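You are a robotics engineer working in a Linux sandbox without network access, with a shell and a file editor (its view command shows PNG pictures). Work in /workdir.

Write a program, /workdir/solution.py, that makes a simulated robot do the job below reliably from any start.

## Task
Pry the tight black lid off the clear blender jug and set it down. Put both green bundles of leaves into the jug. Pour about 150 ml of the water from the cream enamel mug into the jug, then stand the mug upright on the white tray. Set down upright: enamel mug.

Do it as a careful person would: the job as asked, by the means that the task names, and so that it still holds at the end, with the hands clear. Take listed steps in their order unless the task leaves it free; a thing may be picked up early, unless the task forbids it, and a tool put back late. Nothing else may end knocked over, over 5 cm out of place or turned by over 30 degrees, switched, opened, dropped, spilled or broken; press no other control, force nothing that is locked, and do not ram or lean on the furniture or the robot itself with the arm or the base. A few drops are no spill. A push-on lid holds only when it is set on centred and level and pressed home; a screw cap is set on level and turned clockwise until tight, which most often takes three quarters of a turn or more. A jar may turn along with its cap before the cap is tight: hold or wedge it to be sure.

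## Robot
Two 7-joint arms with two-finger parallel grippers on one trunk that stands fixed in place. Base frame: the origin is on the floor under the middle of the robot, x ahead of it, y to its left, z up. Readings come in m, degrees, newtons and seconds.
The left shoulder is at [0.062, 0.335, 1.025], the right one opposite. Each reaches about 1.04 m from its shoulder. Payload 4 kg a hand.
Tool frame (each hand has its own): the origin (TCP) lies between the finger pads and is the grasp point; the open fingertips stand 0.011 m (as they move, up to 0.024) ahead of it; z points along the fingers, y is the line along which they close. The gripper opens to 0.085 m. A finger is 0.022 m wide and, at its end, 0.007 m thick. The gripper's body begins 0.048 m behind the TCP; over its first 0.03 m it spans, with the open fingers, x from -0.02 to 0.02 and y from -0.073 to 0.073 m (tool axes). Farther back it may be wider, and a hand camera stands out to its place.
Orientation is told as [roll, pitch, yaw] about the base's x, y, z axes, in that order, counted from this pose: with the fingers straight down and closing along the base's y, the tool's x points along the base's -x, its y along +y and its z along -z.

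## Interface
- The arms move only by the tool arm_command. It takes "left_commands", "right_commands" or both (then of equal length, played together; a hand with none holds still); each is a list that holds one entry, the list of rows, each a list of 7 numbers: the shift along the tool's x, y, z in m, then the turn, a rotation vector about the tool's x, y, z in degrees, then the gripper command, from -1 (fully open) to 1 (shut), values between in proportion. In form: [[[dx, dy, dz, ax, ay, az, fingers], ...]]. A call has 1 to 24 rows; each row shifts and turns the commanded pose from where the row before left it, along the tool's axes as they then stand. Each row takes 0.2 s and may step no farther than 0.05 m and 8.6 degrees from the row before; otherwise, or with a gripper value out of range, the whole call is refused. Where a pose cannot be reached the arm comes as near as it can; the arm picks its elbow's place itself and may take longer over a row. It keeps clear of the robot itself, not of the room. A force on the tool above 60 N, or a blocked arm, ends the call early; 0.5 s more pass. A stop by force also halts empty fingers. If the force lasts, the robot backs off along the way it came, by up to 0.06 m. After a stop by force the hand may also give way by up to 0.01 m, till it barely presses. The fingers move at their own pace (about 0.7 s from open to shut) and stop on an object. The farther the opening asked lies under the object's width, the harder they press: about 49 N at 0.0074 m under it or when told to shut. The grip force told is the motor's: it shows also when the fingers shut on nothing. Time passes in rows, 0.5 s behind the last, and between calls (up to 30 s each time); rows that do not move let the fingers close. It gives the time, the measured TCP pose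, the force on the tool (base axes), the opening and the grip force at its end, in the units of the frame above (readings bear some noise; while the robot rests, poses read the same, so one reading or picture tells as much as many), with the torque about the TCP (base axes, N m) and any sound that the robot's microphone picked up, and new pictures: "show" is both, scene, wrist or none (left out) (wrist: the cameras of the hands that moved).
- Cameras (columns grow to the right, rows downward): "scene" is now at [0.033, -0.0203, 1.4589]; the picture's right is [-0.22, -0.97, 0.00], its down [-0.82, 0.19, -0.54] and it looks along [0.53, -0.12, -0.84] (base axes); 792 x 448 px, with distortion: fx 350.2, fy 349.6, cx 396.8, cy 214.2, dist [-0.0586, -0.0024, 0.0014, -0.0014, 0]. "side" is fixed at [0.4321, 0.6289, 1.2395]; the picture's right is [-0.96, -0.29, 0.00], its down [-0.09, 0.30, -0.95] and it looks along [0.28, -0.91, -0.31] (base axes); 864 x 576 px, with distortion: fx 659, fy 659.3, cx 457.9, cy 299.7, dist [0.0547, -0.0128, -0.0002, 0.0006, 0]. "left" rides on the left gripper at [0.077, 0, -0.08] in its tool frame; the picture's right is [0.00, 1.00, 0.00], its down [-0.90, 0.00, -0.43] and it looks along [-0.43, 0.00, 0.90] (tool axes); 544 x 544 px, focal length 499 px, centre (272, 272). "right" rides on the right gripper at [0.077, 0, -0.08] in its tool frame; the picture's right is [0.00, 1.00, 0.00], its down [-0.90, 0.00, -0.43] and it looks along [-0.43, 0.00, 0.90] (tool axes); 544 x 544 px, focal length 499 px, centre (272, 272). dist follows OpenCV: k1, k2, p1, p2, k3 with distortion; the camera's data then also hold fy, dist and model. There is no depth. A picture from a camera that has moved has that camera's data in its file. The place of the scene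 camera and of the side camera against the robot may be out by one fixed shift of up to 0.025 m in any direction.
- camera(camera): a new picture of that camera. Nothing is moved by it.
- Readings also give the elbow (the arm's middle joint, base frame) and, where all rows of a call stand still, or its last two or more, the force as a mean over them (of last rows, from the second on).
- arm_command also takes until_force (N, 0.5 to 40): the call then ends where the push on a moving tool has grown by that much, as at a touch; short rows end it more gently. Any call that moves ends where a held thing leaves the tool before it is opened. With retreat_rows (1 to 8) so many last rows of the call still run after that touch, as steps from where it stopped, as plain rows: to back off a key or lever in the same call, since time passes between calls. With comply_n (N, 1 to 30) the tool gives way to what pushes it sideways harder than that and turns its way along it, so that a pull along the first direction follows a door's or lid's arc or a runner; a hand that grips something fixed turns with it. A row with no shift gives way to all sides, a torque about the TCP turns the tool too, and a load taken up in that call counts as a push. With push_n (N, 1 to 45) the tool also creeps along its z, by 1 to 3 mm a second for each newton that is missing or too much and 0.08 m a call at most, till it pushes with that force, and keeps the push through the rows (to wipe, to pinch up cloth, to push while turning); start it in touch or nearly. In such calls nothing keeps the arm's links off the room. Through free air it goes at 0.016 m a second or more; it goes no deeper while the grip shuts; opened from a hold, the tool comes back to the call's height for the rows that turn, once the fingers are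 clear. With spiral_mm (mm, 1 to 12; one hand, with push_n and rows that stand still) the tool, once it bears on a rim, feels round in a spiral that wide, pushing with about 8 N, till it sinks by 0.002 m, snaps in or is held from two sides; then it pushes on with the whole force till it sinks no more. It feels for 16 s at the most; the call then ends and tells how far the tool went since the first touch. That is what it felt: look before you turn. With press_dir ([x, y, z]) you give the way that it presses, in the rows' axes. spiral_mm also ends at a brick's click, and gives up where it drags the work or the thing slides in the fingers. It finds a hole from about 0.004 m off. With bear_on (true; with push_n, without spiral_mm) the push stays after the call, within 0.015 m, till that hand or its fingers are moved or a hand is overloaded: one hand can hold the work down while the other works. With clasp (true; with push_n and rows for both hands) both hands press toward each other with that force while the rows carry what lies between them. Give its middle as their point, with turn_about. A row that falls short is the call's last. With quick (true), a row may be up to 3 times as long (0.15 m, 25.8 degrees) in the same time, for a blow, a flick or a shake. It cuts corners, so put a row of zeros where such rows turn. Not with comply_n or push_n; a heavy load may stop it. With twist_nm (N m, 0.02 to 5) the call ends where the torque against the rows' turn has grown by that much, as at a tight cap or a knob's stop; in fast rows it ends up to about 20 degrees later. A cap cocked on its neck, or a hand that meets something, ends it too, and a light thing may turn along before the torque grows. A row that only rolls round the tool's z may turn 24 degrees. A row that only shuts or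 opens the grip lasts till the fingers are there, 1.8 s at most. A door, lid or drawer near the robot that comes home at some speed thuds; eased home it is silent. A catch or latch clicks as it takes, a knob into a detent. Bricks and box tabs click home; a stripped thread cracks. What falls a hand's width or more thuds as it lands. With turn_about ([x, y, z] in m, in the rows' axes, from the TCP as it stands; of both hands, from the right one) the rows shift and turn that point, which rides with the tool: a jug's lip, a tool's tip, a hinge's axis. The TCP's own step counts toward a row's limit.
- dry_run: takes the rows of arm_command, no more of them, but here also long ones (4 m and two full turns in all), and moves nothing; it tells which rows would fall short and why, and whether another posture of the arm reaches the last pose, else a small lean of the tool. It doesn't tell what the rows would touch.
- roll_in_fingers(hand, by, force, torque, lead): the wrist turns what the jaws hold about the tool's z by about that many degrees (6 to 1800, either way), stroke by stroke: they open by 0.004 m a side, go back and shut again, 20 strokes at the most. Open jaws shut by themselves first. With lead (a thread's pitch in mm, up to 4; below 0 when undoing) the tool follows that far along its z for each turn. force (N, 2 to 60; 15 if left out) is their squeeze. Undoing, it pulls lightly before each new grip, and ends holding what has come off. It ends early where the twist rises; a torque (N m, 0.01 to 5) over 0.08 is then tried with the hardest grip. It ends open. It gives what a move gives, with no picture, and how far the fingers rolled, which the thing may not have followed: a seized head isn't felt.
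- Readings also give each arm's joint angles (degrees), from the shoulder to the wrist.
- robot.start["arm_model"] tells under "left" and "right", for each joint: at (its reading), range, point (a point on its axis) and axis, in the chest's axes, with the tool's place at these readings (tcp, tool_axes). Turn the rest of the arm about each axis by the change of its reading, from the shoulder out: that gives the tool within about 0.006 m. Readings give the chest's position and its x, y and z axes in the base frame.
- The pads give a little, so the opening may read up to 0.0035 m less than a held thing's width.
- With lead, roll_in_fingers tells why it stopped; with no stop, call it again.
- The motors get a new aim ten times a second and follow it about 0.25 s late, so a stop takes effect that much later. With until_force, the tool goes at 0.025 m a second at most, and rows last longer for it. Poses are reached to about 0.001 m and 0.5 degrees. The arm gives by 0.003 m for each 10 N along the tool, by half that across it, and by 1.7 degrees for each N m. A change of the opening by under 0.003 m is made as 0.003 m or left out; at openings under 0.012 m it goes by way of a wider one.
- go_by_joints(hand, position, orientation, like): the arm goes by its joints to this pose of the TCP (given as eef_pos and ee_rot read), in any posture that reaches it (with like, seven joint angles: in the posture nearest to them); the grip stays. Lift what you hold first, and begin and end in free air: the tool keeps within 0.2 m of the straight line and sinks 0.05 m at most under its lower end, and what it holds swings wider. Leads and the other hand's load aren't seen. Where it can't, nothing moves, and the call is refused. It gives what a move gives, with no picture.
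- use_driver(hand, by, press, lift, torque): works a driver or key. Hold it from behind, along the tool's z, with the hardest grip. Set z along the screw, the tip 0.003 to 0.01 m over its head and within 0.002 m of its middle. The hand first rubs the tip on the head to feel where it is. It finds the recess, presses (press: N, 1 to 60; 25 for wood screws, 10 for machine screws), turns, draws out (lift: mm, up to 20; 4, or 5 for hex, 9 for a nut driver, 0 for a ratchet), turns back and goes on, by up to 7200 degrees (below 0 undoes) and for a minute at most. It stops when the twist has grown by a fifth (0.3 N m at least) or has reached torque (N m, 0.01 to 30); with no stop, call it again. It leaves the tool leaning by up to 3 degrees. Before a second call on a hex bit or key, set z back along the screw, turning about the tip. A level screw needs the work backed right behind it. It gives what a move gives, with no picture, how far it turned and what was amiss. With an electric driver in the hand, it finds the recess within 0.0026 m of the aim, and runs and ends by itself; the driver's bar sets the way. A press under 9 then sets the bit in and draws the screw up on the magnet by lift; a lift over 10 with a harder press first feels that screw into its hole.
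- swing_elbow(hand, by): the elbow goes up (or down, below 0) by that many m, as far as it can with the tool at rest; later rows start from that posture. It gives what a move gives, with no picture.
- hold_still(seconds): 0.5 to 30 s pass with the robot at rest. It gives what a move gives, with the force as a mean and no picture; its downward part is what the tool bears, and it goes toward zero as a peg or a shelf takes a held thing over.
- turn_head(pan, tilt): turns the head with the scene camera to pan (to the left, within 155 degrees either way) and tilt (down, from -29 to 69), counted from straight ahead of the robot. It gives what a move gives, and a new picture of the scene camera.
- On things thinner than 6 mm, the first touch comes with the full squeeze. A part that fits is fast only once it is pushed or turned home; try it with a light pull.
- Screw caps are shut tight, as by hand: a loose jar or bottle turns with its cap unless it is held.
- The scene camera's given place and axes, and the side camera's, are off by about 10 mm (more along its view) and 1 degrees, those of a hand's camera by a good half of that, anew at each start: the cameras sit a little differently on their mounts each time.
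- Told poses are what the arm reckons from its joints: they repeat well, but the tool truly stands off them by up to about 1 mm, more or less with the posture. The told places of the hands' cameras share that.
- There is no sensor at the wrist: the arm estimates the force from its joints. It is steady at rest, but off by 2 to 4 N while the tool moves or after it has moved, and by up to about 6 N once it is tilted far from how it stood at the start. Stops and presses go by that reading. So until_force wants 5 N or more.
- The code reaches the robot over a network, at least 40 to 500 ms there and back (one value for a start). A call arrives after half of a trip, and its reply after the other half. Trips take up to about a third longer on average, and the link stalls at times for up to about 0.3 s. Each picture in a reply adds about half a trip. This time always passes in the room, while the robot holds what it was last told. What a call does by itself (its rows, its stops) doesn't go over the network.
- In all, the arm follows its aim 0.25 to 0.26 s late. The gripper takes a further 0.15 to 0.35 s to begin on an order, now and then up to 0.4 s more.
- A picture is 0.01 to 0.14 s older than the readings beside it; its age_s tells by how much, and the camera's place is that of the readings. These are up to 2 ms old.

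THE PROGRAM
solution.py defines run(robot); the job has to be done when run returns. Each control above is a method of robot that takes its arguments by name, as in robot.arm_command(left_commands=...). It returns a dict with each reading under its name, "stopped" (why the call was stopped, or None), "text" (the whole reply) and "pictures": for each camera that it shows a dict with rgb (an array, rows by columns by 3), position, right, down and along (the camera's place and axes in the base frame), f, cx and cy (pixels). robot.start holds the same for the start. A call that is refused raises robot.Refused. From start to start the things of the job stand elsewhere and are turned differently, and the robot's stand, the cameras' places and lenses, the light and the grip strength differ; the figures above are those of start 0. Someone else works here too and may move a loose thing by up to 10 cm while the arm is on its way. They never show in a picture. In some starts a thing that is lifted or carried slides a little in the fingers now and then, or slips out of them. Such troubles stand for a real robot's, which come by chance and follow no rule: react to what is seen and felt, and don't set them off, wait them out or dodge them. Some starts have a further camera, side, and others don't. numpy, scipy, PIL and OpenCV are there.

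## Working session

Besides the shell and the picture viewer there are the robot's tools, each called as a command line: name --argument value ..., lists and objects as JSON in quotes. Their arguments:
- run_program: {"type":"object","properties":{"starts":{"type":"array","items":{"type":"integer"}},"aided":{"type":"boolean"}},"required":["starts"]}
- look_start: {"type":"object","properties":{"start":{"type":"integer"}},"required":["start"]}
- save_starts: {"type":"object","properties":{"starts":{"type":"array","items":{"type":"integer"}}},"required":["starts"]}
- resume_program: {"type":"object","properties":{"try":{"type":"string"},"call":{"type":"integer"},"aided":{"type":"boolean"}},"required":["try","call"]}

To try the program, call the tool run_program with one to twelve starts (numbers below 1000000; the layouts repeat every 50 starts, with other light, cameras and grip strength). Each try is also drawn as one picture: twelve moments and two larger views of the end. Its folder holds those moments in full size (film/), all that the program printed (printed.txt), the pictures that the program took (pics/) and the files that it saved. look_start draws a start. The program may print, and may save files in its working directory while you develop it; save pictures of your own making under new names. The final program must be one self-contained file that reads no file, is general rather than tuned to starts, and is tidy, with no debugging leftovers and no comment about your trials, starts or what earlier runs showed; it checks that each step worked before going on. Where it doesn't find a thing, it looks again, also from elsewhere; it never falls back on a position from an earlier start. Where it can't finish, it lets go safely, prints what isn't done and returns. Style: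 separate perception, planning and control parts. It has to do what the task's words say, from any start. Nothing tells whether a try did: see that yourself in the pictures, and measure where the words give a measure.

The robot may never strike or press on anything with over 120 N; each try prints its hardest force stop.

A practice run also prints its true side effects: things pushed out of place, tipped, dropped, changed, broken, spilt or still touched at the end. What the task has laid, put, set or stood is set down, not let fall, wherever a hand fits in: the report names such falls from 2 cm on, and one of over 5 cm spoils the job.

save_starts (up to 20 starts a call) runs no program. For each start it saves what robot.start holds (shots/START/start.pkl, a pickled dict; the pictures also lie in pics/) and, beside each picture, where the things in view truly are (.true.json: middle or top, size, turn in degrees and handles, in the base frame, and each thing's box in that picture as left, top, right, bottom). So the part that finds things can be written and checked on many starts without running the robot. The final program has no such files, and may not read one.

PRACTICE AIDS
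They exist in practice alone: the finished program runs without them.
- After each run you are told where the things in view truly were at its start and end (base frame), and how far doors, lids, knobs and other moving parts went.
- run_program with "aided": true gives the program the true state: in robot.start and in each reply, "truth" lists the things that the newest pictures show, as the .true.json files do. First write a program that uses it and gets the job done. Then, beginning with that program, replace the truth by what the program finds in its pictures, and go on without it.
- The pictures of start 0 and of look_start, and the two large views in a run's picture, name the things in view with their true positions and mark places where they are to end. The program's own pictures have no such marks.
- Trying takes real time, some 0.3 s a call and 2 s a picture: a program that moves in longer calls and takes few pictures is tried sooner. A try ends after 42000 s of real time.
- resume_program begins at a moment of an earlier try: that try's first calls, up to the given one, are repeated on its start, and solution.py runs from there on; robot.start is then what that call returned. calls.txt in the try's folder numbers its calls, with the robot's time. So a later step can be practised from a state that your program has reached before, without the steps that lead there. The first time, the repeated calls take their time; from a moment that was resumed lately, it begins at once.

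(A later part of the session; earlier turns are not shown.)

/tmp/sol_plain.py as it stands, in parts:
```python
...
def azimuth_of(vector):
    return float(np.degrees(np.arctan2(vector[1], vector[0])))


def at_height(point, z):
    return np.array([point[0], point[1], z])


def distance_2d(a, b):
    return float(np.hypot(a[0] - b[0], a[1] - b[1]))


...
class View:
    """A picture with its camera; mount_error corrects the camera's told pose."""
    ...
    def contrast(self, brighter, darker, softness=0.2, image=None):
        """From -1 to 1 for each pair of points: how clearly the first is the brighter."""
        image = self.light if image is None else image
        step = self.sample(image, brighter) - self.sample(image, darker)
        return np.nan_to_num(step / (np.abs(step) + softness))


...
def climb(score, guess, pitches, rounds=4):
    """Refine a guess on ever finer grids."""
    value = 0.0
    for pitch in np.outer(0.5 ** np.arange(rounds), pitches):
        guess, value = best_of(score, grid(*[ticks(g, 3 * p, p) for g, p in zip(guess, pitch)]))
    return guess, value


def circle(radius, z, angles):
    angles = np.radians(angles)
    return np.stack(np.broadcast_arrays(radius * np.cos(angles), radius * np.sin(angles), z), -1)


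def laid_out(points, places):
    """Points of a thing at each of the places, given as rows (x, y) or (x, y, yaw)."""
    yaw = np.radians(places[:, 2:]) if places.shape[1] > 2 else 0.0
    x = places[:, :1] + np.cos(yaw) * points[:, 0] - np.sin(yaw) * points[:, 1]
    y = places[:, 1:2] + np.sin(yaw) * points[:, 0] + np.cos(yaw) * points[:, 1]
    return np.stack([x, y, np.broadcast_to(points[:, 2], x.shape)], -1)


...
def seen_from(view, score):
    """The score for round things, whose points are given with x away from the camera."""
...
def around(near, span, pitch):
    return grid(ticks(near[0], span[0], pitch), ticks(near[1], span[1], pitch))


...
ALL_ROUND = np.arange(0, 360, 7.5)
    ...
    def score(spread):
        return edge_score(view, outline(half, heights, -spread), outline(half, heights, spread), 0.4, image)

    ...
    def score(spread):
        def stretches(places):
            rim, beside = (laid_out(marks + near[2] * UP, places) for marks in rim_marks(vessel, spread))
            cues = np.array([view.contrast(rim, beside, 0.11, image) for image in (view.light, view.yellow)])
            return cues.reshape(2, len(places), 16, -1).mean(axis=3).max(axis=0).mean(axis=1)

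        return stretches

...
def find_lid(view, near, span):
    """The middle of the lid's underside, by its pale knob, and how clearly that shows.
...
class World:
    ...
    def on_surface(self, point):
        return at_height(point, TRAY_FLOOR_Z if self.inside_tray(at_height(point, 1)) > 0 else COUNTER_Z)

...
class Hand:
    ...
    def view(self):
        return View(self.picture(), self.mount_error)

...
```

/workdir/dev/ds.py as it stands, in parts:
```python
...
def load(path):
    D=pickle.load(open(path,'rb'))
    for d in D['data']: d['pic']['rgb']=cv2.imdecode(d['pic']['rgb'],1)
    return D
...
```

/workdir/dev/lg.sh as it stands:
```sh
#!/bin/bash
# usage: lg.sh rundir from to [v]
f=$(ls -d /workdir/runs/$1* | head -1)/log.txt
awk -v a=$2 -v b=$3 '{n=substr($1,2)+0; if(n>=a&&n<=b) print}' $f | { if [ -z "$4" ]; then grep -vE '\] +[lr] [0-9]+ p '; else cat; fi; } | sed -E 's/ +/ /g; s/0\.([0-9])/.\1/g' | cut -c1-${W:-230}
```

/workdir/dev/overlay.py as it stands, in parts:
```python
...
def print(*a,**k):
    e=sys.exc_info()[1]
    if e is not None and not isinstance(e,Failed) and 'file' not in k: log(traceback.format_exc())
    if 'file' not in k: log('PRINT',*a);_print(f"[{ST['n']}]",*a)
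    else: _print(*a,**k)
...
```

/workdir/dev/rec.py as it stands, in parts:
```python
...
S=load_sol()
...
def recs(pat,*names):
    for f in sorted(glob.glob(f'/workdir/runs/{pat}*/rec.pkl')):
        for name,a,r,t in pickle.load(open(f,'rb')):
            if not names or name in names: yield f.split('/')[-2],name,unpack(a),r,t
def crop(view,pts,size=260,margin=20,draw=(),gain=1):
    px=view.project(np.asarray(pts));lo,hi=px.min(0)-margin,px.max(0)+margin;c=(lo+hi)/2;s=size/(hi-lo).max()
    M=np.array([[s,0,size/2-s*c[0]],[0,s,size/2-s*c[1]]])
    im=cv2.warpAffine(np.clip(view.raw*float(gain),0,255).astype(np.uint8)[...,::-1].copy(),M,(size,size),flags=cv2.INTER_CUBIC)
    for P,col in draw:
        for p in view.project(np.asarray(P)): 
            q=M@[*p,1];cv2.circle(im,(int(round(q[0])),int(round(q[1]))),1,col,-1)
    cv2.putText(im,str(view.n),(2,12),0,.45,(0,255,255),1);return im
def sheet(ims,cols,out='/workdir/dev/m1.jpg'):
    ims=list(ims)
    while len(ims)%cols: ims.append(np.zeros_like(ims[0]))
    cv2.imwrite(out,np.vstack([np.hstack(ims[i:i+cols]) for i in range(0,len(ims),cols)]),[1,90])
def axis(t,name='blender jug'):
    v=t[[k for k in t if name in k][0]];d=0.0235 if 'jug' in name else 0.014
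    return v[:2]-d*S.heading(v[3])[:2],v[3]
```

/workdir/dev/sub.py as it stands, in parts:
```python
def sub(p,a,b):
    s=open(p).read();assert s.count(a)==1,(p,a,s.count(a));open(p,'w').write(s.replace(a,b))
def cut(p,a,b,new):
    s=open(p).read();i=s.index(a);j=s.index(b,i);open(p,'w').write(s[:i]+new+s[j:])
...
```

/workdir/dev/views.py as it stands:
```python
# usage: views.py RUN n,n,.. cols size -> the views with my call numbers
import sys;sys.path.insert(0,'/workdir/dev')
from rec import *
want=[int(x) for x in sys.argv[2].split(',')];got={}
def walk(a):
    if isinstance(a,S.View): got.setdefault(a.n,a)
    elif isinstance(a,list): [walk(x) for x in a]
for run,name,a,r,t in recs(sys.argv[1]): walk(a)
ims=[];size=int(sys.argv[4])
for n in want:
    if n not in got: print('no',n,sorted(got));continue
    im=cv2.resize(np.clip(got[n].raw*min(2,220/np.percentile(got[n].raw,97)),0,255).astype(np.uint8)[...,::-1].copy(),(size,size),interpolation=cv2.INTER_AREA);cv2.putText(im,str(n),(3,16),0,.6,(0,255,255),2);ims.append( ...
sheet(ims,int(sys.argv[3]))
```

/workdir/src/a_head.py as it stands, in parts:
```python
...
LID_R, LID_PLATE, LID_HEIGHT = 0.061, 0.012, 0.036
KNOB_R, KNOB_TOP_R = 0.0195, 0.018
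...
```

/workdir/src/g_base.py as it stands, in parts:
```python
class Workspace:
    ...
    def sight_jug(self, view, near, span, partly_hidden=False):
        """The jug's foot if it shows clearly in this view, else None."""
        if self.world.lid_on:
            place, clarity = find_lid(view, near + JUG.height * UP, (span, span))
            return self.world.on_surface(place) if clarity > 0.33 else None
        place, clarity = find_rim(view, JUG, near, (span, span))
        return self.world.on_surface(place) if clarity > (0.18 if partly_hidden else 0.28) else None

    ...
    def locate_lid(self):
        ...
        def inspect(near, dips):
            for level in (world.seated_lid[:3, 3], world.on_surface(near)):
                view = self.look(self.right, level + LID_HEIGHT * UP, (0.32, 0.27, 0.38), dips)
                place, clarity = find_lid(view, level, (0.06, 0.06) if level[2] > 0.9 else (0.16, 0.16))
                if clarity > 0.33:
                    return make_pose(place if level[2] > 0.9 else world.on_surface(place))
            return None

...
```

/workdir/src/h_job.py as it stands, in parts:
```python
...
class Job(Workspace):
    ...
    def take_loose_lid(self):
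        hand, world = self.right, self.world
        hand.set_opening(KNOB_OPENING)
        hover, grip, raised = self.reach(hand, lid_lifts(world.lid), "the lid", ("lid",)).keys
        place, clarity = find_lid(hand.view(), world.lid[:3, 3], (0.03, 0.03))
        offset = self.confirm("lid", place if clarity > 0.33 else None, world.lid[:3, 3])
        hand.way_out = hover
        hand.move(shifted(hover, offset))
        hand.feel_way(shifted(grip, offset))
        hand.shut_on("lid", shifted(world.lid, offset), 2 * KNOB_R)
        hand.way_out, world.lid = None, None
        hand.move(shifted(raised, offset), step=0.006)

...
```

```bash
cd /workdir; grep -hE " r 1 p .*open 0.0000" runs/0[2-4]*/log.txt | awk '{print $(NF-1),$NF}' | sort | tr '\n' ';'; echo; W=220 bash dev/lg.sh 044_start21 34 47 v; echo; W=220 bash dev/lg.sh 044_start5 168 200
```

```text
0.0027 39.9;0.0027 40.8;0.0027 44.3;0.0027 44.4;0.0027 44.4;0.0027 44.5;0.0028 36.7;0.0028 38.4;0.0028 38.7;0.0029 33.8;0.0029 35.6;0.0029 35.7;0.004 34.4;0.0044 35.2;0.0044 35.5;0.0044 38.3;0.0044 41.9;0.0044 42.5;0.0044 42.7;0.006 48.8;0.0065 44.6;0.0068 44.4;0.0069 48.4;0.0069 48.6;0.0071 42.6;0.0076 42.4;0.0076 43.0;0.0077 39.6;0.0077 39.7;0.0077 39.8;0.0084 39.7;0.0084 39.9;
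[34 t=59] find_bundles [view34, [ .764 -.128 .785], [.2, .2]] -> [[ .753 -.119 -91. ], [ .812 -.128 80. ]]
[34 t=59] == pry_lid
[35 t=62] travel [right, a place to look from] -> plan c=.11 [P(.543,-.413,1.123 x@-45 z@-45/64)] q=[ 2. 10. 0. 87. 21. 66. -53.] None cpu .0
[36 t=62] find_lid [view36, [ .5834 -.4528 .945 ], [.12, .12]] -> [[ .5989 -.4439 .945 ], .397]
[36 t=62] find_handle [JUG, [[view36, [ .5989 -.4439 .76 ]]]] -> [-1, .4424]
[36 t=62] workable [P(.599,-.444,.760 x@-1 z@0/-90)] -> False cpu .0
[36 t=62] workable [P(.595,-.295,.760 x@79 z@0/-90)] -> True cpu 1.5
[36 t=62] == carry_jug
[37 t=69] travel [left, rest] -> plan c=.28 [P(.240,.900,1.080 x@72 z@72/45)] q=[-73. 13. -0. 102. -2. 19. 2.] None cpu .0
[38 t=71] r 1 p [ .5438 -.4131 1.1223] F [-2.0, -1.3, .7] open .0620 gap .0624 .0 
[39 t=73] travel [right, the jug] -> plan c=.13 [P(.572,-.417,1.047 x@-45 z@-45/62), P(.595,-.440,.986 x@-45 z@-45/62), P(.595,-.440,.994 x@-45 z@-45/62), P(.591,-.369,.994 x@-5 z@-5/62), P(.590,-.298,.994 x@35 z@35/62),
[40 t=73] find_lid [view40, [ .5989 -.4439 .945 ], [.03, .03]] -> [[ .599 -.4436 .945 ], .3111]
[40 t=73] PRINT pry_lid: the jug is not where it was
[40 t=73] == recover
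[41 t=74] == pry_lid
[42 t=75] r 1 p [ .5716 -.417 1.0477] F [-.2, -.1, 3.5] open .0850 gap .0851 .1 
[43 t=77] travel [right, a place to look from] -> plan c=.09 [P(.550,-.416,1.123 x@-30 z@-30/64)] q=[ -2. 8. 0. 89. 14. 59. -32.] None cpu .0
[44 t=77] find_lid [view44, [ .5989 -.4439 .945 ], [.12, .12]] -> [[ .5992 -.4437 .945 ], .372]
[44 t=77] find_handle [JUG, [[view44, [ .5992 -.4437 .76 ]]]] -> [-1, .6179]
[44 t=77] workable [P(.599,-.444,.760 x@-1 z@0/-90)] -> False cpu .0
[44 t=77] workable [P(.595,-.295,.760 x@79 z@0/-90)] -> True cpu 1.5
[44 t=77] == carry_jug
[45 t=80] r 1 p [ .5496 -.4159 1.1231] F [-.2, -1.7, 1.3] open .0620 gap .0624 .2 
[46 t=82] travel [right, the jug] -> plan c=.13 [P(.584,-.429,1.053 x@-45 z@-45/75), P(.597,-.442,.985 x@-45 z@-45/75), P(.597,-.442,.993 x@-45 z@-45/75), P(.594,-.369,.993 x@-5 z@-5/75), P(.593,-.297,.993 x@35 z@35/75),
[47 t=82] find_lid [view47, [ .5992 -.4437 .945 ], [.03, .03]] -> [[ .5986 -.444 .945 ], .3955]

[170 t=391] TRUTH enamel cup [ .838 .286 .825 -12. 0. ]
[172 t=393] fit_held_mug [view172, P(.822,.288,.780 x@-12 z@2/-90)] -> [P(.824,.289,.781 x@-12 z@2/-90), .6734]
[172 t=393] find_water [view172, P(.824,.289,.781 x@-12 z@2/-90)] -> [193.2, P(.825,.289,.781 x@-12 z@-156/-90), .6207]
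[172 t=393] measure_water [] -> 193.2 cpu .2
[172 t=393] reach pour plan c=1.76 [P(.819,.288,.837 x@16 z@16/15), P(.819,.288,1.031 x@16 z@16/15), P(.657,-.257,1.031 x@0 z@-0/15), P(.650,-.264,1.044 x@27 z@-8/32), P(.650,-.264,1.020 x@33 z@-26/44), P(.658,-.256,1.01
[173 t=401] TRUTH enamel cup [ .791 .127 1.02 -16. 0. ]
[174 t=406] TRUTH enamel cup [ .686 -.221 1.019 -27. 0. ]
[175 t=408] TRUTH enamel cup [ .674 -.264 1.021 -28. 0. ]
[177 t=411] fit_held_mug [view177, P(.662,-.257,.976 x@-28 z@-90/-90)] -> [P(.662,-.258,.976 x@-28 z@-90/-90), .6943]
[177 t=411] find_water [view177, P(.662,-.258,.976 x@-28 z@-90/-90)] -> [193.2, P(.663,-.258,.976 x@-28 z@-160/-90), .5881]
[177 t=411] measure_water [] -> 193.2 cpu .2
[177 t=411] == tip_mug
[178 t=411] find_rim [view178, JUG, [ .6748 -.2397 .76 ]] -> [[ .6491 -.2459 .76 ], .2063]
[178 t=411] PRINT pour_water: the jug is not where it was
[178 t=411] == recover
[179 t=412] == put_back
[180 t=418] TRUTH enamel cup [ .774 .069 1.022 -18. 0. ]
[181 t=423] TRUTH enamel cup [ .839 .285 .887 -12. 0. ]
[182 t=424] TRUTH enamel cup [ .839 .286 .857 -12. 0. ]
[183 t=428] TRUTH enamel cup [ .84 .286 .813 -12. 0. ]
[184 t=430] TRUTH enamel cup [ .841 .286 .805 -12. 0. ]
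[186 t=433] == pour_water
[188 t=441] travel [right, a place to look from] -> plan c=.61 [P(.619,-.242,1.123 x@0 z@0/64)] q=[ 12. 16. 0. 79. 6. 59. -14.] None cpu .0
[189 t=441] find_rim [view189, JUG, [ .6758 -.242 .76 ]] -> [[ .675 -.2417 .76 ], .7367]
[189 t=441] find_handle [JUG, [[view189, [ .675 -.2417 .76 ]]]] -> [50, .6195]
[190 t=446] travel [right, a place to look from] -> plan c=1.25 [P(.571,-.138,1.160 x@-45 z@-45/44)] q=[ 45. 26. 0. 69. 47. 86. -94.] None cpu .0
[191 t=446] find_rim [view191, JUG, [ .675 -.2417 .76 ]] -> [[ .6761 -.2427 .76 ], .7666]
[195 t=460] travel [right, a place to look from] -> plan c=1.37 [P(.584,-.400,1.132 x@60 z@60/33)] q=[-37. 27. 0. 81. -56. 86. 109.] None cpu .0
[196 t=460] find_rim [view196, JUG, [ .675 -.2417 .76 ]] -> [[ .6741 -.2399 .76 ], .7464]
[196 t=460] find_leaves [[view189, view191, view196], P(.675,-.242,.760 x@50 z@0/-90)] -> arr(6020, 3)
[199 t=470] travel [left, a place to look from] -> plan c=.66 [P(.790,.329,1.003 x@-45 z@-45/64)] q=[ -9. 51. -0. 41. -22. 73. 58.] None cpu .7
[200 t=470] find_rim [view200, MUG, [.8292 .2892 .76 ]] -> [[.8234 .2887 .76 ], .8526]
[200 t=470] find_handle [MUG, [[view200, [.8234 .2887 .76 ]]]] -> [-12, .6911]
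[200 t=470] workable [P(.675,-.242,.760 x@50 z@0/-90)] -> True cpu 1.6
[200 t=470] == take_mug
```

```bash
cd /workdir; python3 dev/views.py 044_start5 178,196 2 450; cp dev/m1.jpg dev/m2.jpg; python3 dev/views.py 044_start21 40,44 2 450; python3 -c "
import cv2,numpy as np
cv2.imwrite('/workdir/dev/m1.jpg',np.vstack([cv2.imread('/workdir/dev/m2.jpg'),cv2.imread('/workdir/dev/m1.jpg')]))"; sed -n 1,215p src/c_perc.py
```

```text
# ======================================================================================
# Perception
# ======================================================================================

class View:
    """A picture with its camera; mount_error corrects the camera's told pose."""

    def __init__(self, picture, mount_error=np.eye(4)):
        self.rgb = cv2.GaussianBlur(np.asarray(picture["rgb"], np.float32), (0, 0), 0.7) + 6
        self.light = np.log(self.rgb.mean(axis=2))
        red, green, blue = np.log(np.moveaxis(self.rgb, 2, 0))
        self.yellow = (red + green) / 2 - blue
        self.leaf = np.clip(np.minimum(green - blue - 0.3, 2 * (green - red + 0.06)) / 0.15, 0, 1)
        self.wood = np.clip(np.minimum(red - blue - 0.6, 2 * (red - green - 0.08)) / 0.15, 0, 1)
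        axes = np.column_stack([picture["right"], picture["down"], picture["along"]])
        self.pose = make_pose(picture["position"], Rotation.from_matrix(axes).as_matrix()) @ mount_error
        self.eye = self.pose[:3, 3]
        self.focal = np.array([picture["f"], picture.get("fy", picture["f"])])
        self.centre = np.array([picture["cx"], picture["cy"]]) - 0.5
        self.radial = np.array(picture.get("dist", [0.0, 0.0])[:2])

    def project(self, points):
        local = (points - self.eye) @ self.pose[:3, :3]
        flat = local[..., :2] / np.maximum(local[..., 2:], 1e-3)
        if self.radial.any():
            square = np.minimum(flat[..., :1] ** 2 + flat[..., 1:] ** 2, 2.2)
            flat = flat * (1 + square * (self.radial[0] + square * self.radial[1]))
        return self.centre + self.focal * flat

    def sample(self, image, points):
        """The image's values where the points show; NaN outside the picture."""
        pixels = np.clip(self.project(points), -9, 9999).astype(np.float32)
        count = pixels.size // 2
        rows = np.resize(pixels, (count // 1024 + 1, 1024, 2))
        values = cv2.remap(image, rows, None, cv2.INTER_LINEAR, borderValue=np.nan)
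        return values.ravel()[:count].reshape(pixels.shape[:-1])

    def contrast(self, brighter, darker, softness=0.2, image=None):
        """From -1 to 1 for each pair of points: how clearly the first is the brighter."""
        image = self.light if image is None else image
        step = self.sample(image, brighter) - self.sample(image, darker)
        return np.nan_to_num(step / (np.abs(step) + softness))


def grid(*axes):
    return np.stack(np.meshgrid(*axes, indexing="ij"), -1).reshape(-1, len(axes))


def ticks(middle, span, pitch):
    return middle + pitch * np.arange(-round(span / pitch), round(span / pitch) + 1)


def best_of(score, trials):
    """The row of trials that scores highest, and its score."""
    scores = np.concatenate([score(trials[index:index + 4000]) for index in range(0, len(trials), 4000)])
    return trials[np.argmax(scores)], float(scores.max())


def climb(score, guess, pitches, rounds=4):
    """Refine a guess on ever finer grids."""
    value = 0.0
    for pitch in np.outer(0.5 ** np.arange(rounds), pitches):
        guess, value = best_of(score, grid(*[ticks(g, 3 * p, p) for g, p in zip(guess, pitch)]))
    return guess, value


def circle(radius, z, angles):
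    angles = np.radians(angles)
    return np.stack(np.broadcast_arrays(radius * np.cos(angles), radius * np.sin(angles), z), -1)


def laid_out(points, places):
    """Points of a thing at each of the places, given as rows (x, y) or (x, y, yaw)."""
    yaw = np.radians(places[:, 2:]) if places.shape[1] > 2 else 0.0
    x = places[:, :1] + np.cos(yaw) * points[:, 0] - np.sin(yaw) * points[:, 1]
    y = places[:, 1:2] + np.sin(yaw) * points[:, 0] + np.cos(yaw) * points[:, 1]
    return np.stack([x, y, np.broadcast_to(points[:, 2], x.shape)], -1)


def edge_score(view, brighter, darker, softness=0.2, image=None):
    """A score for places of a thing that shows these pairs of brighter and darker points."""
    return lambda places: view.contrast(laid_out(brighter, places), laid_out(darker, places),
                                        softness, image).mean(axis=-1)


def seen_from(view, score):
    """The score for round things, whose points are given with x away from the camera."""
    def turned(places):
        away = places - view.eye[:2]
        return score(np.column_stack([places, np.degrees(np.arctan2(away[:, 1], away[:, 0]))]))

    return turned


def outline(half, heights, spread):
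    """Points round a rectangle that has been grown by spread; the corners are left out."""
    long, short = np.linspace(-0.85, 0.85, 9) * half[0], np.linspace(-0.8, 0.8, 6) * half[1]
    sides = [grid(long, [-half[1] - spread, half[1] + spread], heights),
             grid([-half[0] - spread, half[0] + spread], short, heights)]
    return np.vstack(sides)


def around(near, span, pitch):
    return grid(ticks(near[0], span[0], pitch), ticks(near[1], span[1], pitch))


def fingertip_marks(picture):
    """Innermost column and top row of the two finger pads, seen dark against the floor."""
    gray = cv2.GaussianBlur(np.asarray(picture["rgb"], np.float32).mean(axis=2), (0, 0), 1.0)
    height, width = gray.shape
    floor = np.median(gray[height * 5 // 8:height * 7 // 8, width * 3 // 8:width * 5 // 8])
    dark = cv2.morphologyEx(np.uint8(gray < 0.5 * floor), cv2.MORPH_OPEN, np.ones((5, 5), np.uint8))
    dark[:height * 9 // 16] = 0
    labels = cv2.connectedComponents(dark)[1]
    marks = []
    for inward, half in ((1, labels[:, :width // 2]), (-1, labels[:, width // 2:])):
        low = half[-40:][half[-40:] > 0]
        if len(low) < 500:
            return None
        rows, columns = np.nonzero(labels == np.bincount(low).argmax())
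        inner = np.sort(inward * columns)[-12:].mean() * inward
        marks += [inner + 0.5 * inward, np.sort(rows[np.abs(columns - inner) < 35])[:5].mean() - 0.5]
    return np.array(marks)


def fit_mount_error(shots):
    """How the hand's camera sits off its told pose, from (picture, tool pose, gap) shots.

    The corners of the pads give the shift; the pads' long edges add the tilt."""
    shots = [(View(picture), tool, gap, fingertip_marks(picture)) for picture, tool, gap in shots]
    shots = [shot for shot in shots if shot[3] is not None]
    edges = []

    def as_pose(values):
        return make_pose(values[:3], Rotation.from_rotvec(values[3:], degrees=True).as_matrix())

    def pixels(view, tool, values, points):
        seen_as = view.pose @ np.linalg.inv(view.pose @ as_pose(values)) @ tool
        return view.project(transform(seen_as, np.array(points)))

    def misses(values):
        errors = [values / [0.004, 0.004, 0.006, 0.6, 0.6, 0.6]]
        for view, tool, gap, marks in shots:
            corners = [(x, side * gap / 2, fingertip_reach(gap) + z)
                       for side in (-1, 1) for x, z in PAD_CORNERS]
            errors.append((pixels(view, tool, values, corners)[range(4), [0, 1, 0, 1]] - marks) / 1.0)
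        for view, tool, ends, found in edges:
            a, b = pixels(view, tool, values, ends)
            along = unit(b - a)
            errors.append((found - a) @ [along[1], -along[0]] / 0.6)
        return np.concatenate(errors)

    def fit(values):
        return least_squares(misses, values, x_scale=[0.004] * 3 + [0.6] * 3, loss="soft_l1").x

    values = fit(np.zeros(6))
    for (view, tool, gap, _), side in itertools.product(shots, (-1, 1)):
        ends = [(PAD_EDGE_X, side * gap / 2, fingertip_reach(gap) - back) for back in (0.006, 0.034)]
        gray, found = view.rgb.mean(axis=2), []
        for column, row in np.linspace(*pixels(view, tool, values, ends), 24).round().astype(int):
            if 0 <= row < gray.shape[0] and 8 <= column < gray.shape[1] - 8:
                rise = np.clip(-side * np.diff(gray[row, column - 8:column + 9]), 0, None) ** 2
                found.append((column - 7.5 + rise @ np.arange(16) / (rise.sum() + 1e-6), row))
        edges.append((view, tool, ends, np.reshape(found, (-1, 2))))
    return as_pose(fit(values))


ALL_ROUND = np.arange(0, 360, 7.5)


def find_counter_front(view):
    """x of the dark counter's front edge, from that edge and the pale wall behind it."""
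    def points(spread):
        along = np.arange(-0.45, 0.45, 0.02)
        return np.vstack([grid([-spread], along, [COUNTER_Z]),
                          grid([COUNTER_DEPTH], along, [COUNTER_Z + spread])])

    trials = grid(np.arange(0.35, 0.75, 0.002), [0.0])
    return best_of(edge_score(view, points(0.005), points(-0.005), 0.4), trials)[0][0]


def find_oven_side(view, front, near, span):
    """y of the black oven's side, from its foot and its rear edge against the wall."""
    def points(spread):
        return np.vstack([grid([OVEN_BACK], [spread], np.arange(0.80, 1.12, 0.005)),
                          grid(np.arange(OVEN_FRONT + 0.02, OVEN_BACK - 0.05, 0.01), [spread], [COUNTER_Z])])

    shadows = np.minimum(view.light, np.percentile(view.light, 2) + 1.0)
    edges = [edge_score(view, points(0.005), points(-inside), 0.4, shadows) for inside in (0.005, 0.03)]
    trials = grid([front], ticks(near, span, 0.002))
    return best_of(lambda places: np.minimum(edges[0](places), edges[1](places)), trials)[0][1]


def find_rectangle(view, image, half, heights, near, span, yaws):
    """(x, y, yaw) of a rectangle that is bright in the image, and how clearly it shows."""
    def score(spread):
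        return edge_score(view, outline(half, heights, -spread), outline(half, heights, spread), 0.4, image)

    trials = grid(ticks(near[0], span[0], 0.016), ticks(near[1], span[1], 0.016), yaws)
    guess, _ = best_of(score(0.014), trials)
    guess, _ = climb(score(0.007), guess, [0.005, 0.005, 2], 2)
    return climb(score(0.003), guess, [0.002, 0.002, 0.6], 2)


def find_tray(view, near, span, yaws=np.arange(-90, 90, 6)):
    image = np.minimum(view.light + view.leaf, np.percentile(view.light, 70))
    return find_rectangle(view, image, TRAY_HALF, [TRAY_RIM_Z], near, span, yaws)


def find_box(view, near, span):
    return find_rectangle(view, view.wood, BOX_HALF, [COUNTER_Z, BOX_TOP_Z], near, span, [-6, 0, 6])


def spot_mug(view, near, span):
```

View /workdir/dev/m1.jpg

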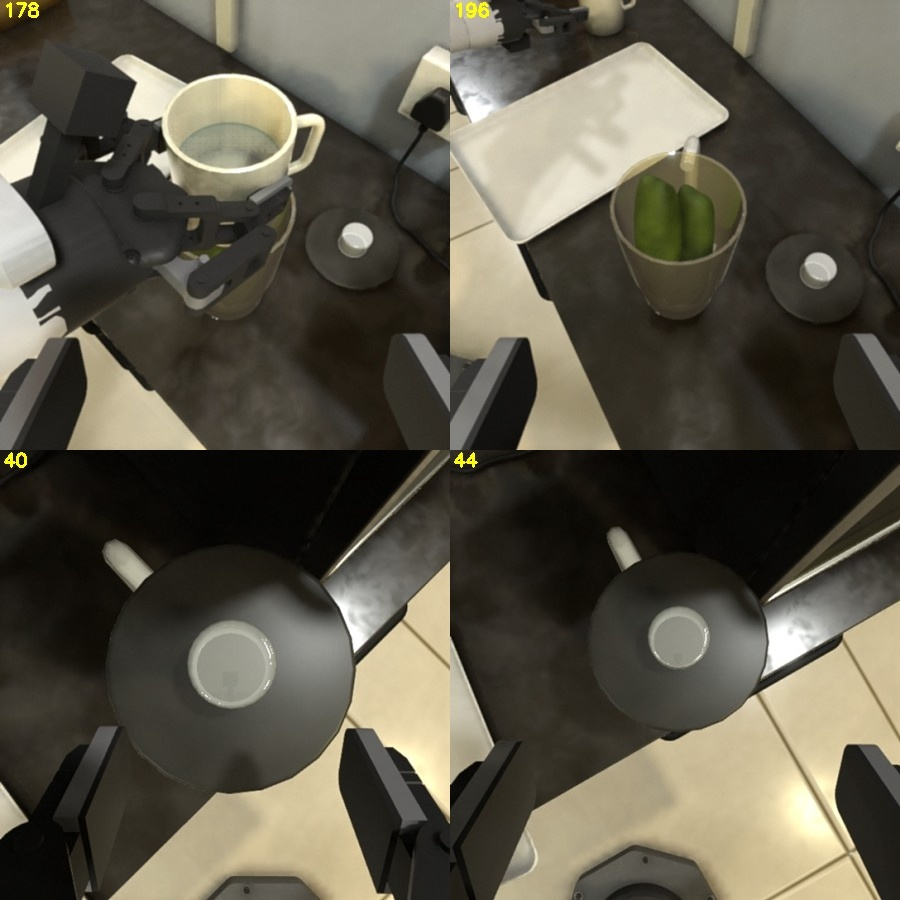

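```bash
cd /workdir; sed -n 215,337p src/c_perc.py; cat dev/sub.py
```

```text
def spot_mug(view, near, span):
    """Roughly where the pale mug stands against the dark counter, and how clearly."""
    def points(spread):
        radius = MUG.rim_r + spread
        return np.vstack([grid([0], [-radius, radius], np.linspace(0.02, 0.08, 5)),
                          circle(radius, MUG.height + spread, np.arange(-60, 61, 20)),
                          circle(radius, -spread, np.arange(120, 241, 20))]) + COUNTER_Z * UP

    return best_of(seen_from(view, edge_score(view, points(-0.007), points(0.007), 0.4)),
                   around(near, span, 0.005))


def rim_marks(vessel, spread):
    """Points on a vessel's pale rim and, in step with them, points inside and outside it."""
    middle, inner, outer = (circle(vessel.rim_r + offset, vessel.height, ALL_ROUND)
                            for offset in (-vessel.wall / 2, -vessel.wall - spread, spread))
    return np.vstack([middle, middle]), np.vstack([inner, outer])


def find_rim(view, vessel, near, span):
    """The foot of a vessel that stands near a point, by its rim, and how clearly that shows.

    Stretch by stretch, the rim is either brighter or yellower than what lies beside it."""
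    def score(spread):
        def stretches(places):
            rim, beside = (laid_out(marks + near[2] * UP, places) for marks in rim_marks(vessel, spread))
            cues = np.array([view.contrast(rim, beside, 0.11, image) for image in (view.light, view.yellow)])
            return cues.reshape(2, len(places), 16, -1).mean(axis=3).max(axis=0).mean(axis=1)

        return stretches

    guess, _ = best_of(score(0.003), around(near, span, 0.002))
    guess, clarity = climb(score(0.0015), guess, [0.001, 0.001])
    return at_height(guess, near[2]), clarity


def find_lid(view, near, span):
    """The middle of the lid's underside, by its pale knob, and how clearly that shows.

    The knob has to be brighter than the lid on every side, and the lid evenly dark."""
    angles, far_side, top_z = ALL_ROUND[::3], np.arange(-96, 97, 6), near[2] + LID_HEIGHT
    rings = [circle(0.012, top_z - 0.003, angles),
             circle(0.03, top_z - 0.01 + 0.01 * np.cos(np.radians(angles)), angles),
             circle(0.047, top_z - 0.02 + 0.005 * np.cos(np.radians(angles)), angles)]

    def rim(spread):
        return edge_score(view, circle(KNOB_TOP_R - spread, top_z, far_side),
                          circle(KNOB_TOP_R + spread, top_z, far_side), 0.3)

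    def blob(places):
        knob, inner, outer = (laid_out(ring, places) for ring in rings)
        weakest = np.sort(view.contrast(knob, inner, 0.3), axis=-1)[:, :5].mean(axis=-1)
        uneven = np.abs(view.contrast(inner, outer, 0.5)).mean(axis=-1)
        return np.minimum(weakest, rim(0.005)(places)) - uneven

    guess, clarity = best_of(seen_from(view, blob), around(near, span, 0.004))
    for spread in (0.004, 0.0015):
        guess, _ = climb(seen_from(view, rim(spread)), guess, [spread / 2] * 2, 3)
    return at_height(guess, near[2]), clarity


def find_handle(vessel, sightings):
    """The azimuth of a pale handle, from (view, foot) pairs, and its lead over any other."""
    azimuths, total = np.arange(360.0), 0
    for (view, foot), bar in itertools.product(sightings, vessel.bars[1:]):
        line = laid_out(np.linspace(*bar, 10)[1:-1] + foot[2] * UP, grid([foot[0]], [foot[1]], azimuths))
        across = np.cross(unit(line[:, -1:] - line[:, :1]), unit(line - view.eye))
        sides = [np.mean([view.contrast(line + inner * side, line + outer * side)
                          for inner, outer in ((0, 1.5), (0.6, 1.4))], axis=0)
                 for side in (vessel.bar_r * unit(across), -vessel.bar_r * unit(across))]
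        total += (np.clip(np.minimum(*sides), 0, 1) * np.linalg.norm(across, axis=-1)).mean(axis=1)
    total = ndimage.gaussian_filter1d(total, 1.5, mode="wrap")
    best = azimuths[np.argmax(total)]
    return wrap(best), total.max() - total[np.abs(wrap(azimuths - best)) > 15].max()


def find_bundles(view, near, span, jug, pitch=0.003):
    """(x, y, yaw) of each bundle that lies near a point and at its height, outside the jug."""
    xs, ys, z = ticks(near[0], span[0], pitch), ticks(near[1], span[1], pitch), near[2]
    spots = grid(xs, ys, [z]).reshape(len(xs), len(ys), 3)
    green = np.nan_to_num(view.sample(view.leaf, spots)) > 0.5
    for height in np.linspace(0.03, JUG.height + 0.03, 7):
        offsets = np.cross(jug[:3, 3] + height * UP - view.eye, unit(spots - view.eye))
        green &= np.linalg.norm(offsets, axis=-1) > JUG.rim_r
    core = spots[ndimage.distance_transform_edt(green) * pitch > 0.012]
    along = np.linspace(-0.05, 0.05, 7)

    def points(spread):
        end = BUNDLE_LENGTH / 2 + spread
        return np.vstack([grid(along, [-BUNDLE_R - spread, BUNDLE_R + spread], [z]),
                          grid([-end, end], [-0.006, 0, 0.006], [z])])

    def score(places):
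        edges = sum(edge_score(view, points(-spread), points(spread), 0.5, view.leaf)(places)
                    for spread in (0.003, 0.006, 0.01)) / 2
        return edges * np.nan_to_num(view.sample(view.leaf, laid_out(grid(along, [0], [z]), places))).mean(-1)

    found = []
    while len(core) * pitch ** 2 > 0.0006 and len(found) < 2:
        yaws, places = np.arange(-90, 90, 8), core[::1 + len(core) // 600, :2]
        trials = np.column_stack([np.repeat(places, len(yaws), axis=0), np.tile(yaws, len(places))])
        place, clarity = climb(score, best_of(score, trials)[0], [0.002, 0.002, 2], 2)
        if clarity < 0.3:
            break
        found.append(place)
        ends = laid_out(grid([-0.06, 0.06], [0], [z]), place[None])[0]
        core = core[Rod(*ends, BUNDLE_R + 0.008).distance(core) > 0]
    return found


def find_leaves(views, jug):
    """Points in the jug's upper half and over it where there may be leaves, in the jug's frame.

    All views but the first, from above, count only over the wall. Slivers are reflections."""
    across = ticks(0, 0.06, 0.004)
    points = grid(across, across, ticks(JUG.height, 0.08, 0.004))
    green = [view.sample(view.leaf, transform(jug, points)) > 0.5 for view in views]
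    filled = (green[0] & (np.all(green, axis=0) | (points[:, 2] < LONE_BUNDLE_TOP))
              & (np.hypot(points[:, 0], points[:, 1]) < JUG.rim_r))
    ball = np.linalg.norm(np.indices((7, 7, 7)) - 3, axis=0) < 3.1
    return points[ndimage.binary_opening(filled.reshape(len(across), len(across), -1), ball).ravel()]


def sub(p,a,b):
    s=open(p).read();assert s.count(a)==1,(p,a,s.count(a));open(p,'w').write(s.replace(a,b))
def cut(p,a,b,new):
    s=open(p).read();i=s.index(a);j=s.index(b,i);open(p,'w').write(s[:i]+new+s[j:])
A,B,C,D,E,F,G,H=['/workdir/src/'+n+'.py' for n in('a_head','b_geom','c_perc','d_plan','e_task','f_ctrl','g_base','h_job')]
M='/workdir/dev/mock.py'
```

```bash
cd /workdir; cat > dev/lidstat.py <<'E'
import sys;sys.path.insert(0,'/workdir/dev')
from rec import *
T=[];Fa=[]
for pat in ('025','027','028','029','044'):
  for run,name,a,r,t in recs(pat,'find_lid'):
    v,near,span=a
    if v.raw.shape[0]!=544: continue
    p,c=S.find_lid(v,np.array(near),span)
    if c<0.2: print('low',run,v.n,round(c,2));continue
    T.append((round(c,2),run,v.n))
    f=max((S.find_lid(v,p+np.array([dx,dy,0]),(0.03,0.03))[1],dx,dy) for dx in(-.12,-.06,0,.06,.12) for dy in(-.12,-.06,0,.06,.12) if dx or dy)
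    Fa.append((round(f[0],2),run,v.n))
print(len(T),sorted(T)[:14]);print(sorted(Fa)[::-1][:14]);print(np.percentile([x[0] for x in T],[10,50,90]))
E
python3 dev/lidstat.py
```

```text
low 025_start18 97 0.1
low 025_start18 122 0.16
low 025_start8 49 0.17
190 [(0.21, '025_start14', 120), (0.21, '025_start18', 135), (0.22, '025_start14', 94), (0.22, '025_start14', 107), (0.31, '044_start21', 40), (0.37, '044_start21', 44), (0.38, '025_start6', 38), (0.38, '029_start21', 47), (0.38, '044_start6', 35), (0.4, '025_start3', 60), (0.4, '025_start6', 33), (0.4, '044_start21', 36), (0.4, '044_start21', 47), (0.41, '029_start15', 32)]
[(0.45, '025_start1', 33), (0.44, '025_start1', 45), (0.4, '044_start1', 47), (0.39, '044_start1', 44), (0.38, '025_start1', 42), (0.35, '044_start1', 35), (0.35, '025_start6', 52), (0.32, '044_start6', 54), (0.31, '025_start14', 51), (0.29, '044_start5', 33), (0.29, '029_start2', 54), (0.29, '029_start15', 80), (0.28, '044_start21', 61), (0.28, '044_start18', 87)]
[0.44 0.53 0.63]
```

```bash
cd /workdir; cat > dev/lidstat.py <<'E'
import sys;sys.path.insert(0,'/workdir/dev')
from rec import *
D=[]
for pat in ('025','027','028','029','044'):
  for run,name,a,r,t in recs(pat,'find_lid'):
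    v,near,span=a
    if v.raw.shape[0]!=544: continue
    p,c=S.find_lid(v,np.array(near),span)
    fs=[S.find_lid(v,p+np.array([dx,dy,0]),(0.03,0.03)) for dx in(-.12,-.06,0,.06,.12) for dy in(-.12,-.06,0,.06,.12) if dx or dy]
    D.append((run,v.n,a[0].raw,v.pose,v.focal,p,c,[f for f in fs if f[1]>0.05]))
pickle.dump(D,open('/tmp/lids.pkl','wb'))
E
python3 dev/lidstat.py; cat > dev/lid2.py <<'E'
import sys;sys.path.insert(0,'/workdir/dev')
from rec import *
D=pickle.load(open('/tmp/lids.pkl','rb'))
def mk(raw,pose,f):
    v=S.View(dict(rgb=raw,right=pose[:3,0],down=pose[:3,1],along=pose[:3,2],position=pose[:3,3],f=f[0],cx=272,cy=272));v.raw=raw;v.n=0;return v
def feats(v,p):
    az=S.azimuth_of(p-v.eye);far=az+np.arange(-96,97,6);top=S.LID_HEIGHT
    e=v.contrast(p+S.circle(S.KNOB_TOP_R-.0015,top,far),p+S.circle(S.KNOB_TOP_R+.0015,top,far),0.3)
    o=v.contrast(p+S.circle(S.LID_R-.003,0.003,S.ALL_ROUND),p+S.circle(S.LID_R+.003,0.003,S.ALL_ROUND),0.2)
    return e.mean(),np.sort(e)[:11].mean(),np.abs(o.reshape(12,-1).mean(1)).mean()
if __name__=='__main__':
  T=[];Fa=[];ims=[]
  for run,n,raw,pose,f,p,c,fs in D:
    v=mk(raw,pose,f);v.n=n;T.append((c,*feats(v,p),run,n))
    if c<0.39: ims.append(crop(v,p+S.circle(.07,.02,S.ALL_ROUND),150,5,[(p+S.circle(.018,.036,S.ALL_ROUND[::3]),(0,0,255))],2))
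  k=len(ims)
  for run,n,raw,pose,f,p,c,fs in D:
    v=mk(raw,pose,f);v.n=n
    for q,cq in fs:
        if S.distance_2d(q,p)>0.02:
            Fa.append((cq,*feats(v,q),run,n))
            if cq>0.33: ims.append(crop(v,q+S.circle(.07,.02,S.ALL_ROUND),150,5,[(q+S.circle(.018,.036,S.ALL_ROUND[::3]),(255,0,0))],2))
  sheet(ims,7)
  for t in sorted(T)[:16]: print('T',np.round(t[:4],2),t[4:])
  G=np.array([t[:4] for t in T if t[0]>.3]);print(np.percentile(G,[0,2,10,50],axis=0))
  G=np.array([t[:4] for t in Fa]);print(len(G));print(np.percentile(G,[100,98,90,50],axis=0))
  for t in sorted(Fa)[::-1][:10]: print('F',np.round(t[:4],2),t[4:])
E
python3 dev/lid2.py
```

```text
T [0.1  0.37 0.07 0.37] ('025_start18', 97)
T [0.16 0.37 0.08 0.31] ('025_start18', 122)
T [ 0.17  0.38 -0.06  0.2 ] ('025_start8', 49)
T [0.21 0.38 0.08 0.38] ('025_start18', 135)
T [0.21 0.36 0.09 0.37] ('025_start14', 120)
T [0.22 0.36 0.07 0.33] ('025_start14', 94)
T [0.22 0.36 0.1  0.37] ('025_start14', 107)
T [0.31 0.65 0.55 0.64] ('044_start21', 40)
T [0.37 0.71 0.63 0.55] ('044_start21', 44)
T [0.38 0.74 0.68 0.55] ('025_start6', 38)
T [0.38 0.72 0.67 0.47] ('044_start6', 35)
T [0.38 0.74 0.67 0.6 ] ('029_start21', 47)
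T [0.4  0.74 0.69 0.55] ('044_start21', 47)
T [0.4  0.73 0.65 0.48] ('044_start21', 36)
T [0.4  0.68 0.59 0.45] ('025_start6', 33)
T [0.4  0.79 0.77 0.51] ('025_start3', 60)
[[0.3111 0.6493 0.5483 0.288 ]
 [0.3821 0.6667 0.617  0.3315]
 [0.4491 0.7191 0.6679 0.3793]
 [0.5336 0.7888 0.7732 0.5273]]
262
[[0.4482 0.808  0.7634 0.4829]
 [0.3528 0.6295 0.3429 0.2562]
 [0.2611 0.5222 0.2672 0.2131]
 [0.1416 0.3862 0.1222 0.1441]]
F [ 0.45  0.34 -0.11  0.11] ('025_start1', 33)
F [0.44 0.4  0.05 0.15] ('025_start1', 45)
F [0.4  0.4  0.07 0.17] ('044_start1', 47)
F [0.39 0.4  0.06 0.14] ('044_start1', 44)
F [0.38 0.4  0.07 0.15] ('025_start1', 42)
F [0.35 0.42 0.16 0.21] ('025_start6', 52)
F [ 0.35  0.33 -0.13  0.1 ] ('044_start1', 35)
F [0.34 0.64 0.29 0.09] ('025_start6', 52)
F [0.32 0.63 0.27 0.07] ('044_start6', 54)
F [ 0.31  0.42 -0.16  0.12] ('025_start14', 51)
```

View /workdir/dev/m1.jpg

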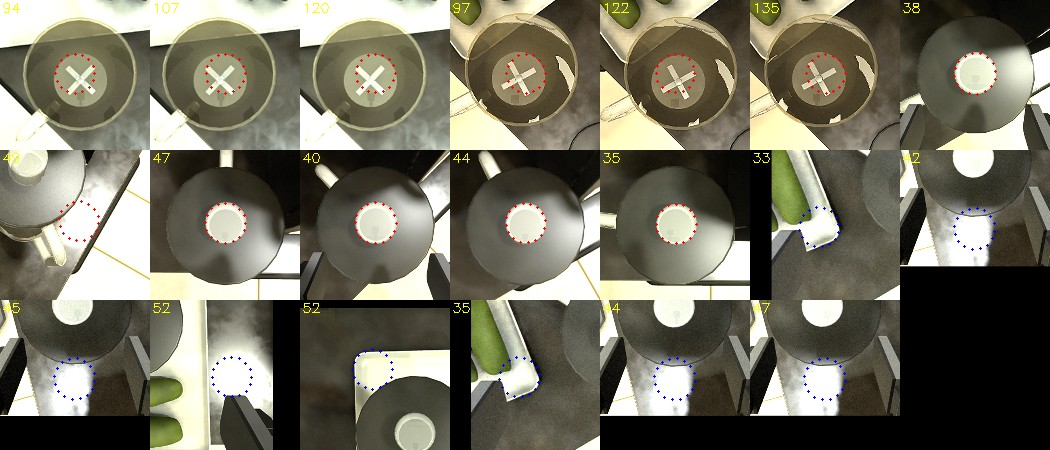

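```bash
cd /workdir; cat > /tmp/e.py <<'E'
import sys;sys.path.insert(0,'/workdir/dev')
from sub import *
cut(C,'def find_lid(view','def find_handle','''def find_lid(view, near, span):
    """The middle of the lid's underside, by its pale knob, and how clearly that shows.

    The knob has to be brighter than the lid on every side and sharply round, the lid evenly dark."""
    angles, far_side, top_z = ALL_ROUND[::3], np.arange(-96, 97, 6), near[2] + LID_HEIGHT
    rings = [circle(0.012, top_z - 0.003, angles),
             circle(0.03, top_z - 0.01 + 0.01 * np.cos(np.radians(angles)), angles),
             circle(0.047, top_z - 0.02 + 0.005 * np.cos(np.radians(angles)), angles)]

    def rim(spread, count=len(far_side)):
        def weakest(places):
            inside, outside = (laid_out(circle(KNOB_TOP_R + offset, top_z, far_side), places)
                               for offset in (-spread, spread))
            return np.sort(view.contrast(inside, outside, 0.3), axis=-1)[:, :count].mean(axis=-1)

        return weakest

    def blob(places):
        knob, inner, outer = (laid_out(ring, places) for ring in rings)
        weakest = np.sort(view.contrast(knob, inner, 0.3), axis=-1)[:, :5].mean(axis=-1)
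        uneven = np.abs(view.contrast(inner, outer, 0.5)).mean(axis=-1)
        return np.minimum(weakest, rim(0.005)(places)) - uneven

    def refined(guess, likeness):
        for spread in (0.004, 0.0015):
            guess, _ = climb(seen_from(view, rim(spread)), guess, [spread / 2] * 2, 3)
        return at_height(guess, near[2]), (likeness + 2 * seen_from(view, rim(0.0015, 11))(guess[None])[0]) / 3

    return max((refined(*peak) for peak in peaks(seen_from(view, blob), around(near, span, 0.004), 0.025, 4)),
               key=lambda sighting: sighting[1])


''')
cut(C,'def best_of(','def climb','''def scores_of(score, trials):
    return np.concatenate([score(trials[index:index + 4000]) for index in range(0, len(trials), 4000)])


def best_of(score, trials):
    """The row of trials that scores highest, and its score."""
    scores = scores_of(score, trials)
    return trials[np.argmax(scores)], float(scores.max())


def peaks(score, trials, apart, count):
    """The best rows of trials that lie well apart, each with its score."""
    scores = scores_of(score, trials)
    for _ in range(count):
        if len(trials):
            best = trials[np.argmax(scores)]
            yield best, float(scores.max())
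            others = np.linalg.norm(trials - best, axis=1) > apart
            trials, scores = trials[others], scores[others]


''')
sub(G,"return self.world.on_surface(place) if clarity > 0.33 else None\n        place, clarity = find_rim","return self.world.on_surface(place) if clarity > CLEAR_LID else None\n        place, clarity = find_rim")
sub(G,"if clarity > 0.33:","if clarity > CLEAR_LID:")
sub(H,"place if clarity > 0.33 else None","place if clarity > CLEAR_LID else None")
sub(C,"ALL_ROUND = np.arange(0, 360, 7.5)\n","ALL_ROUND = np.arange(0, 360, 7.5)\nCLEAR_LID = 0.37               # glints and the corners of pale things stay below this\n")
E
python3 /tmp/e.py; cat > dev/lid3.py <<'E'
import sys;sys.path.insert(0,'/workdir/dev')
from lid2 import *
T=[];Fa=[]
for run,n,raw,pose,f,p,c,fs in D:
    v=mk(raw,pose,f);q,cq=S.find_lid(v,p+[.03,-.02,0],(.12,.12))
    T.append((round(cq,2),round(c,2),round(S.distance_2d(p,q),3),run,n))
    for q,_ in fs:
        q,cq=S.find_lid(v,q,(.01,.01))
        if S.distance_2d(q,p)>0.02: Fa.append((round(cq,2),run,n,round(S.distance_2d(q,p),3)))
print(sorted(T)[:14]);print([t for t in T if t[2]>.002]);print(sorted(Fa)[::-1][:8])
# head views
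for pat in ('025','027','028','029','044'):
  for run,name,a,r,t in recs(pat,'find_lid'):
    v,near,span=a
    if v.raw.shape[0]==544: continue
    p,c=S.find_lid(v,np.array(near),span);ax,_=axis(t)
    print(run[4:],v.n,'%.2f %.0f|'%(c,1000*np.linalg.norm(p[:2]-ax)),end=' ')
E
python3 dev/lid3.py; ls shots | tr '\n' ' '
```

```text
[(np.float32(0.07), 0.21, 0.01, '025_start18', 135), (np.float32(0.09), 0.1, 0.0, '025_start18', 97), (np.float32(0.09), 0.16, 0.0, '025_start18', 122), (np.float32(0.27), 0.21, 0.132, '025_start14', 120), (np.float32(0.3), 0.22, 0.131, '025_start14', 107), (np.float32(0.32), 0.22, 0.136, '025_start14', 94), (np.float32(0.47), 0.31, 0.0, '044_start21', 40), (np.float32(0.52), 0.4, 0.0, '025_start6', 33), (np.float32(0.54), 0.41, 0.0, '044_start15', 35), (np.float32(0.55), 0.37, 0.0, '044_start21', 44), (np.float32(0.55), 0.41, 0.0, '029_start15', 32), (np.float32(0.56), 0.44, 0.0, '025_start14', 32), (np.float32(0.56), 0.45, 0.0, '028_start14', 32), (np.float32(0.57), 0.4, 0.0, '044_start21', 36)]
[(np.float32(0.32), 0.22, 0.136, '025_start14', 94), (np.float32(0.3), 0.22, 0.131, '025_start14', 107), (np.float32(0.27), 0.21, 0.132, '025_start14', 120), (np.float32(0.07), 0.21, 0.01, '025_start18', 135), (np.float32(0.59), 0.17, 0.075, '025_start8', 49)]
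[(np.float32(0.6), '025_start8', 49, 0.075), (np.float32(0.31), '025_start6', 52, 0.069), (np.float32(0.31), '025_start6', 52, 0.069), (np.float32(0.31), '025_start14', 107, 0.131), (np.float32(0.31), '025_start14', 107, 0.131), (np.float32(0.31), '025_start14', 94, 0.136), (np.float32(0.31), '025_start14', 94, 0.136), (np.float32(0.29), '044_start6', 54, 0.067)]
start0 18 0.62 9| start1 18 0.59 24| start14 17 0.58 24| start16 17 0.59 46| start18 18 0.56 14| start2 18 0.53 2| start24 18 0.62 35| start26 18 0.52 35| start3 18 0.56 13| start4 17 0.55 1| start6 17 0.68 18| start8 17 0.63 21| start8 53 0.63 20| start0 18 0.62 9| start4 17 0.54 2| start0 18 0.62 9| start14 17 0.58 24| start4 17 0.55 1| start8 17 0.63 21| start0 18 0.62 9| start15 17 0.51 64| start18 18 0.57 14| start2 18 0.53 3| start21 18 0.67 19| start6 17 0.68 17| start1 18 0.60 23| start15 17 0.49 66| start18 18 0.57 14| start2 18 0.55 3| start21 18 0.67 19| start3 18 0.54 13| start5 18 0.61 64| start6 17 0.67 18| 0 1 10 11 12 13 14 15 16 17 18 19 2 20 21 22 23 24 25 26 27 28 29 3 4 5 6 7 8 9 
```

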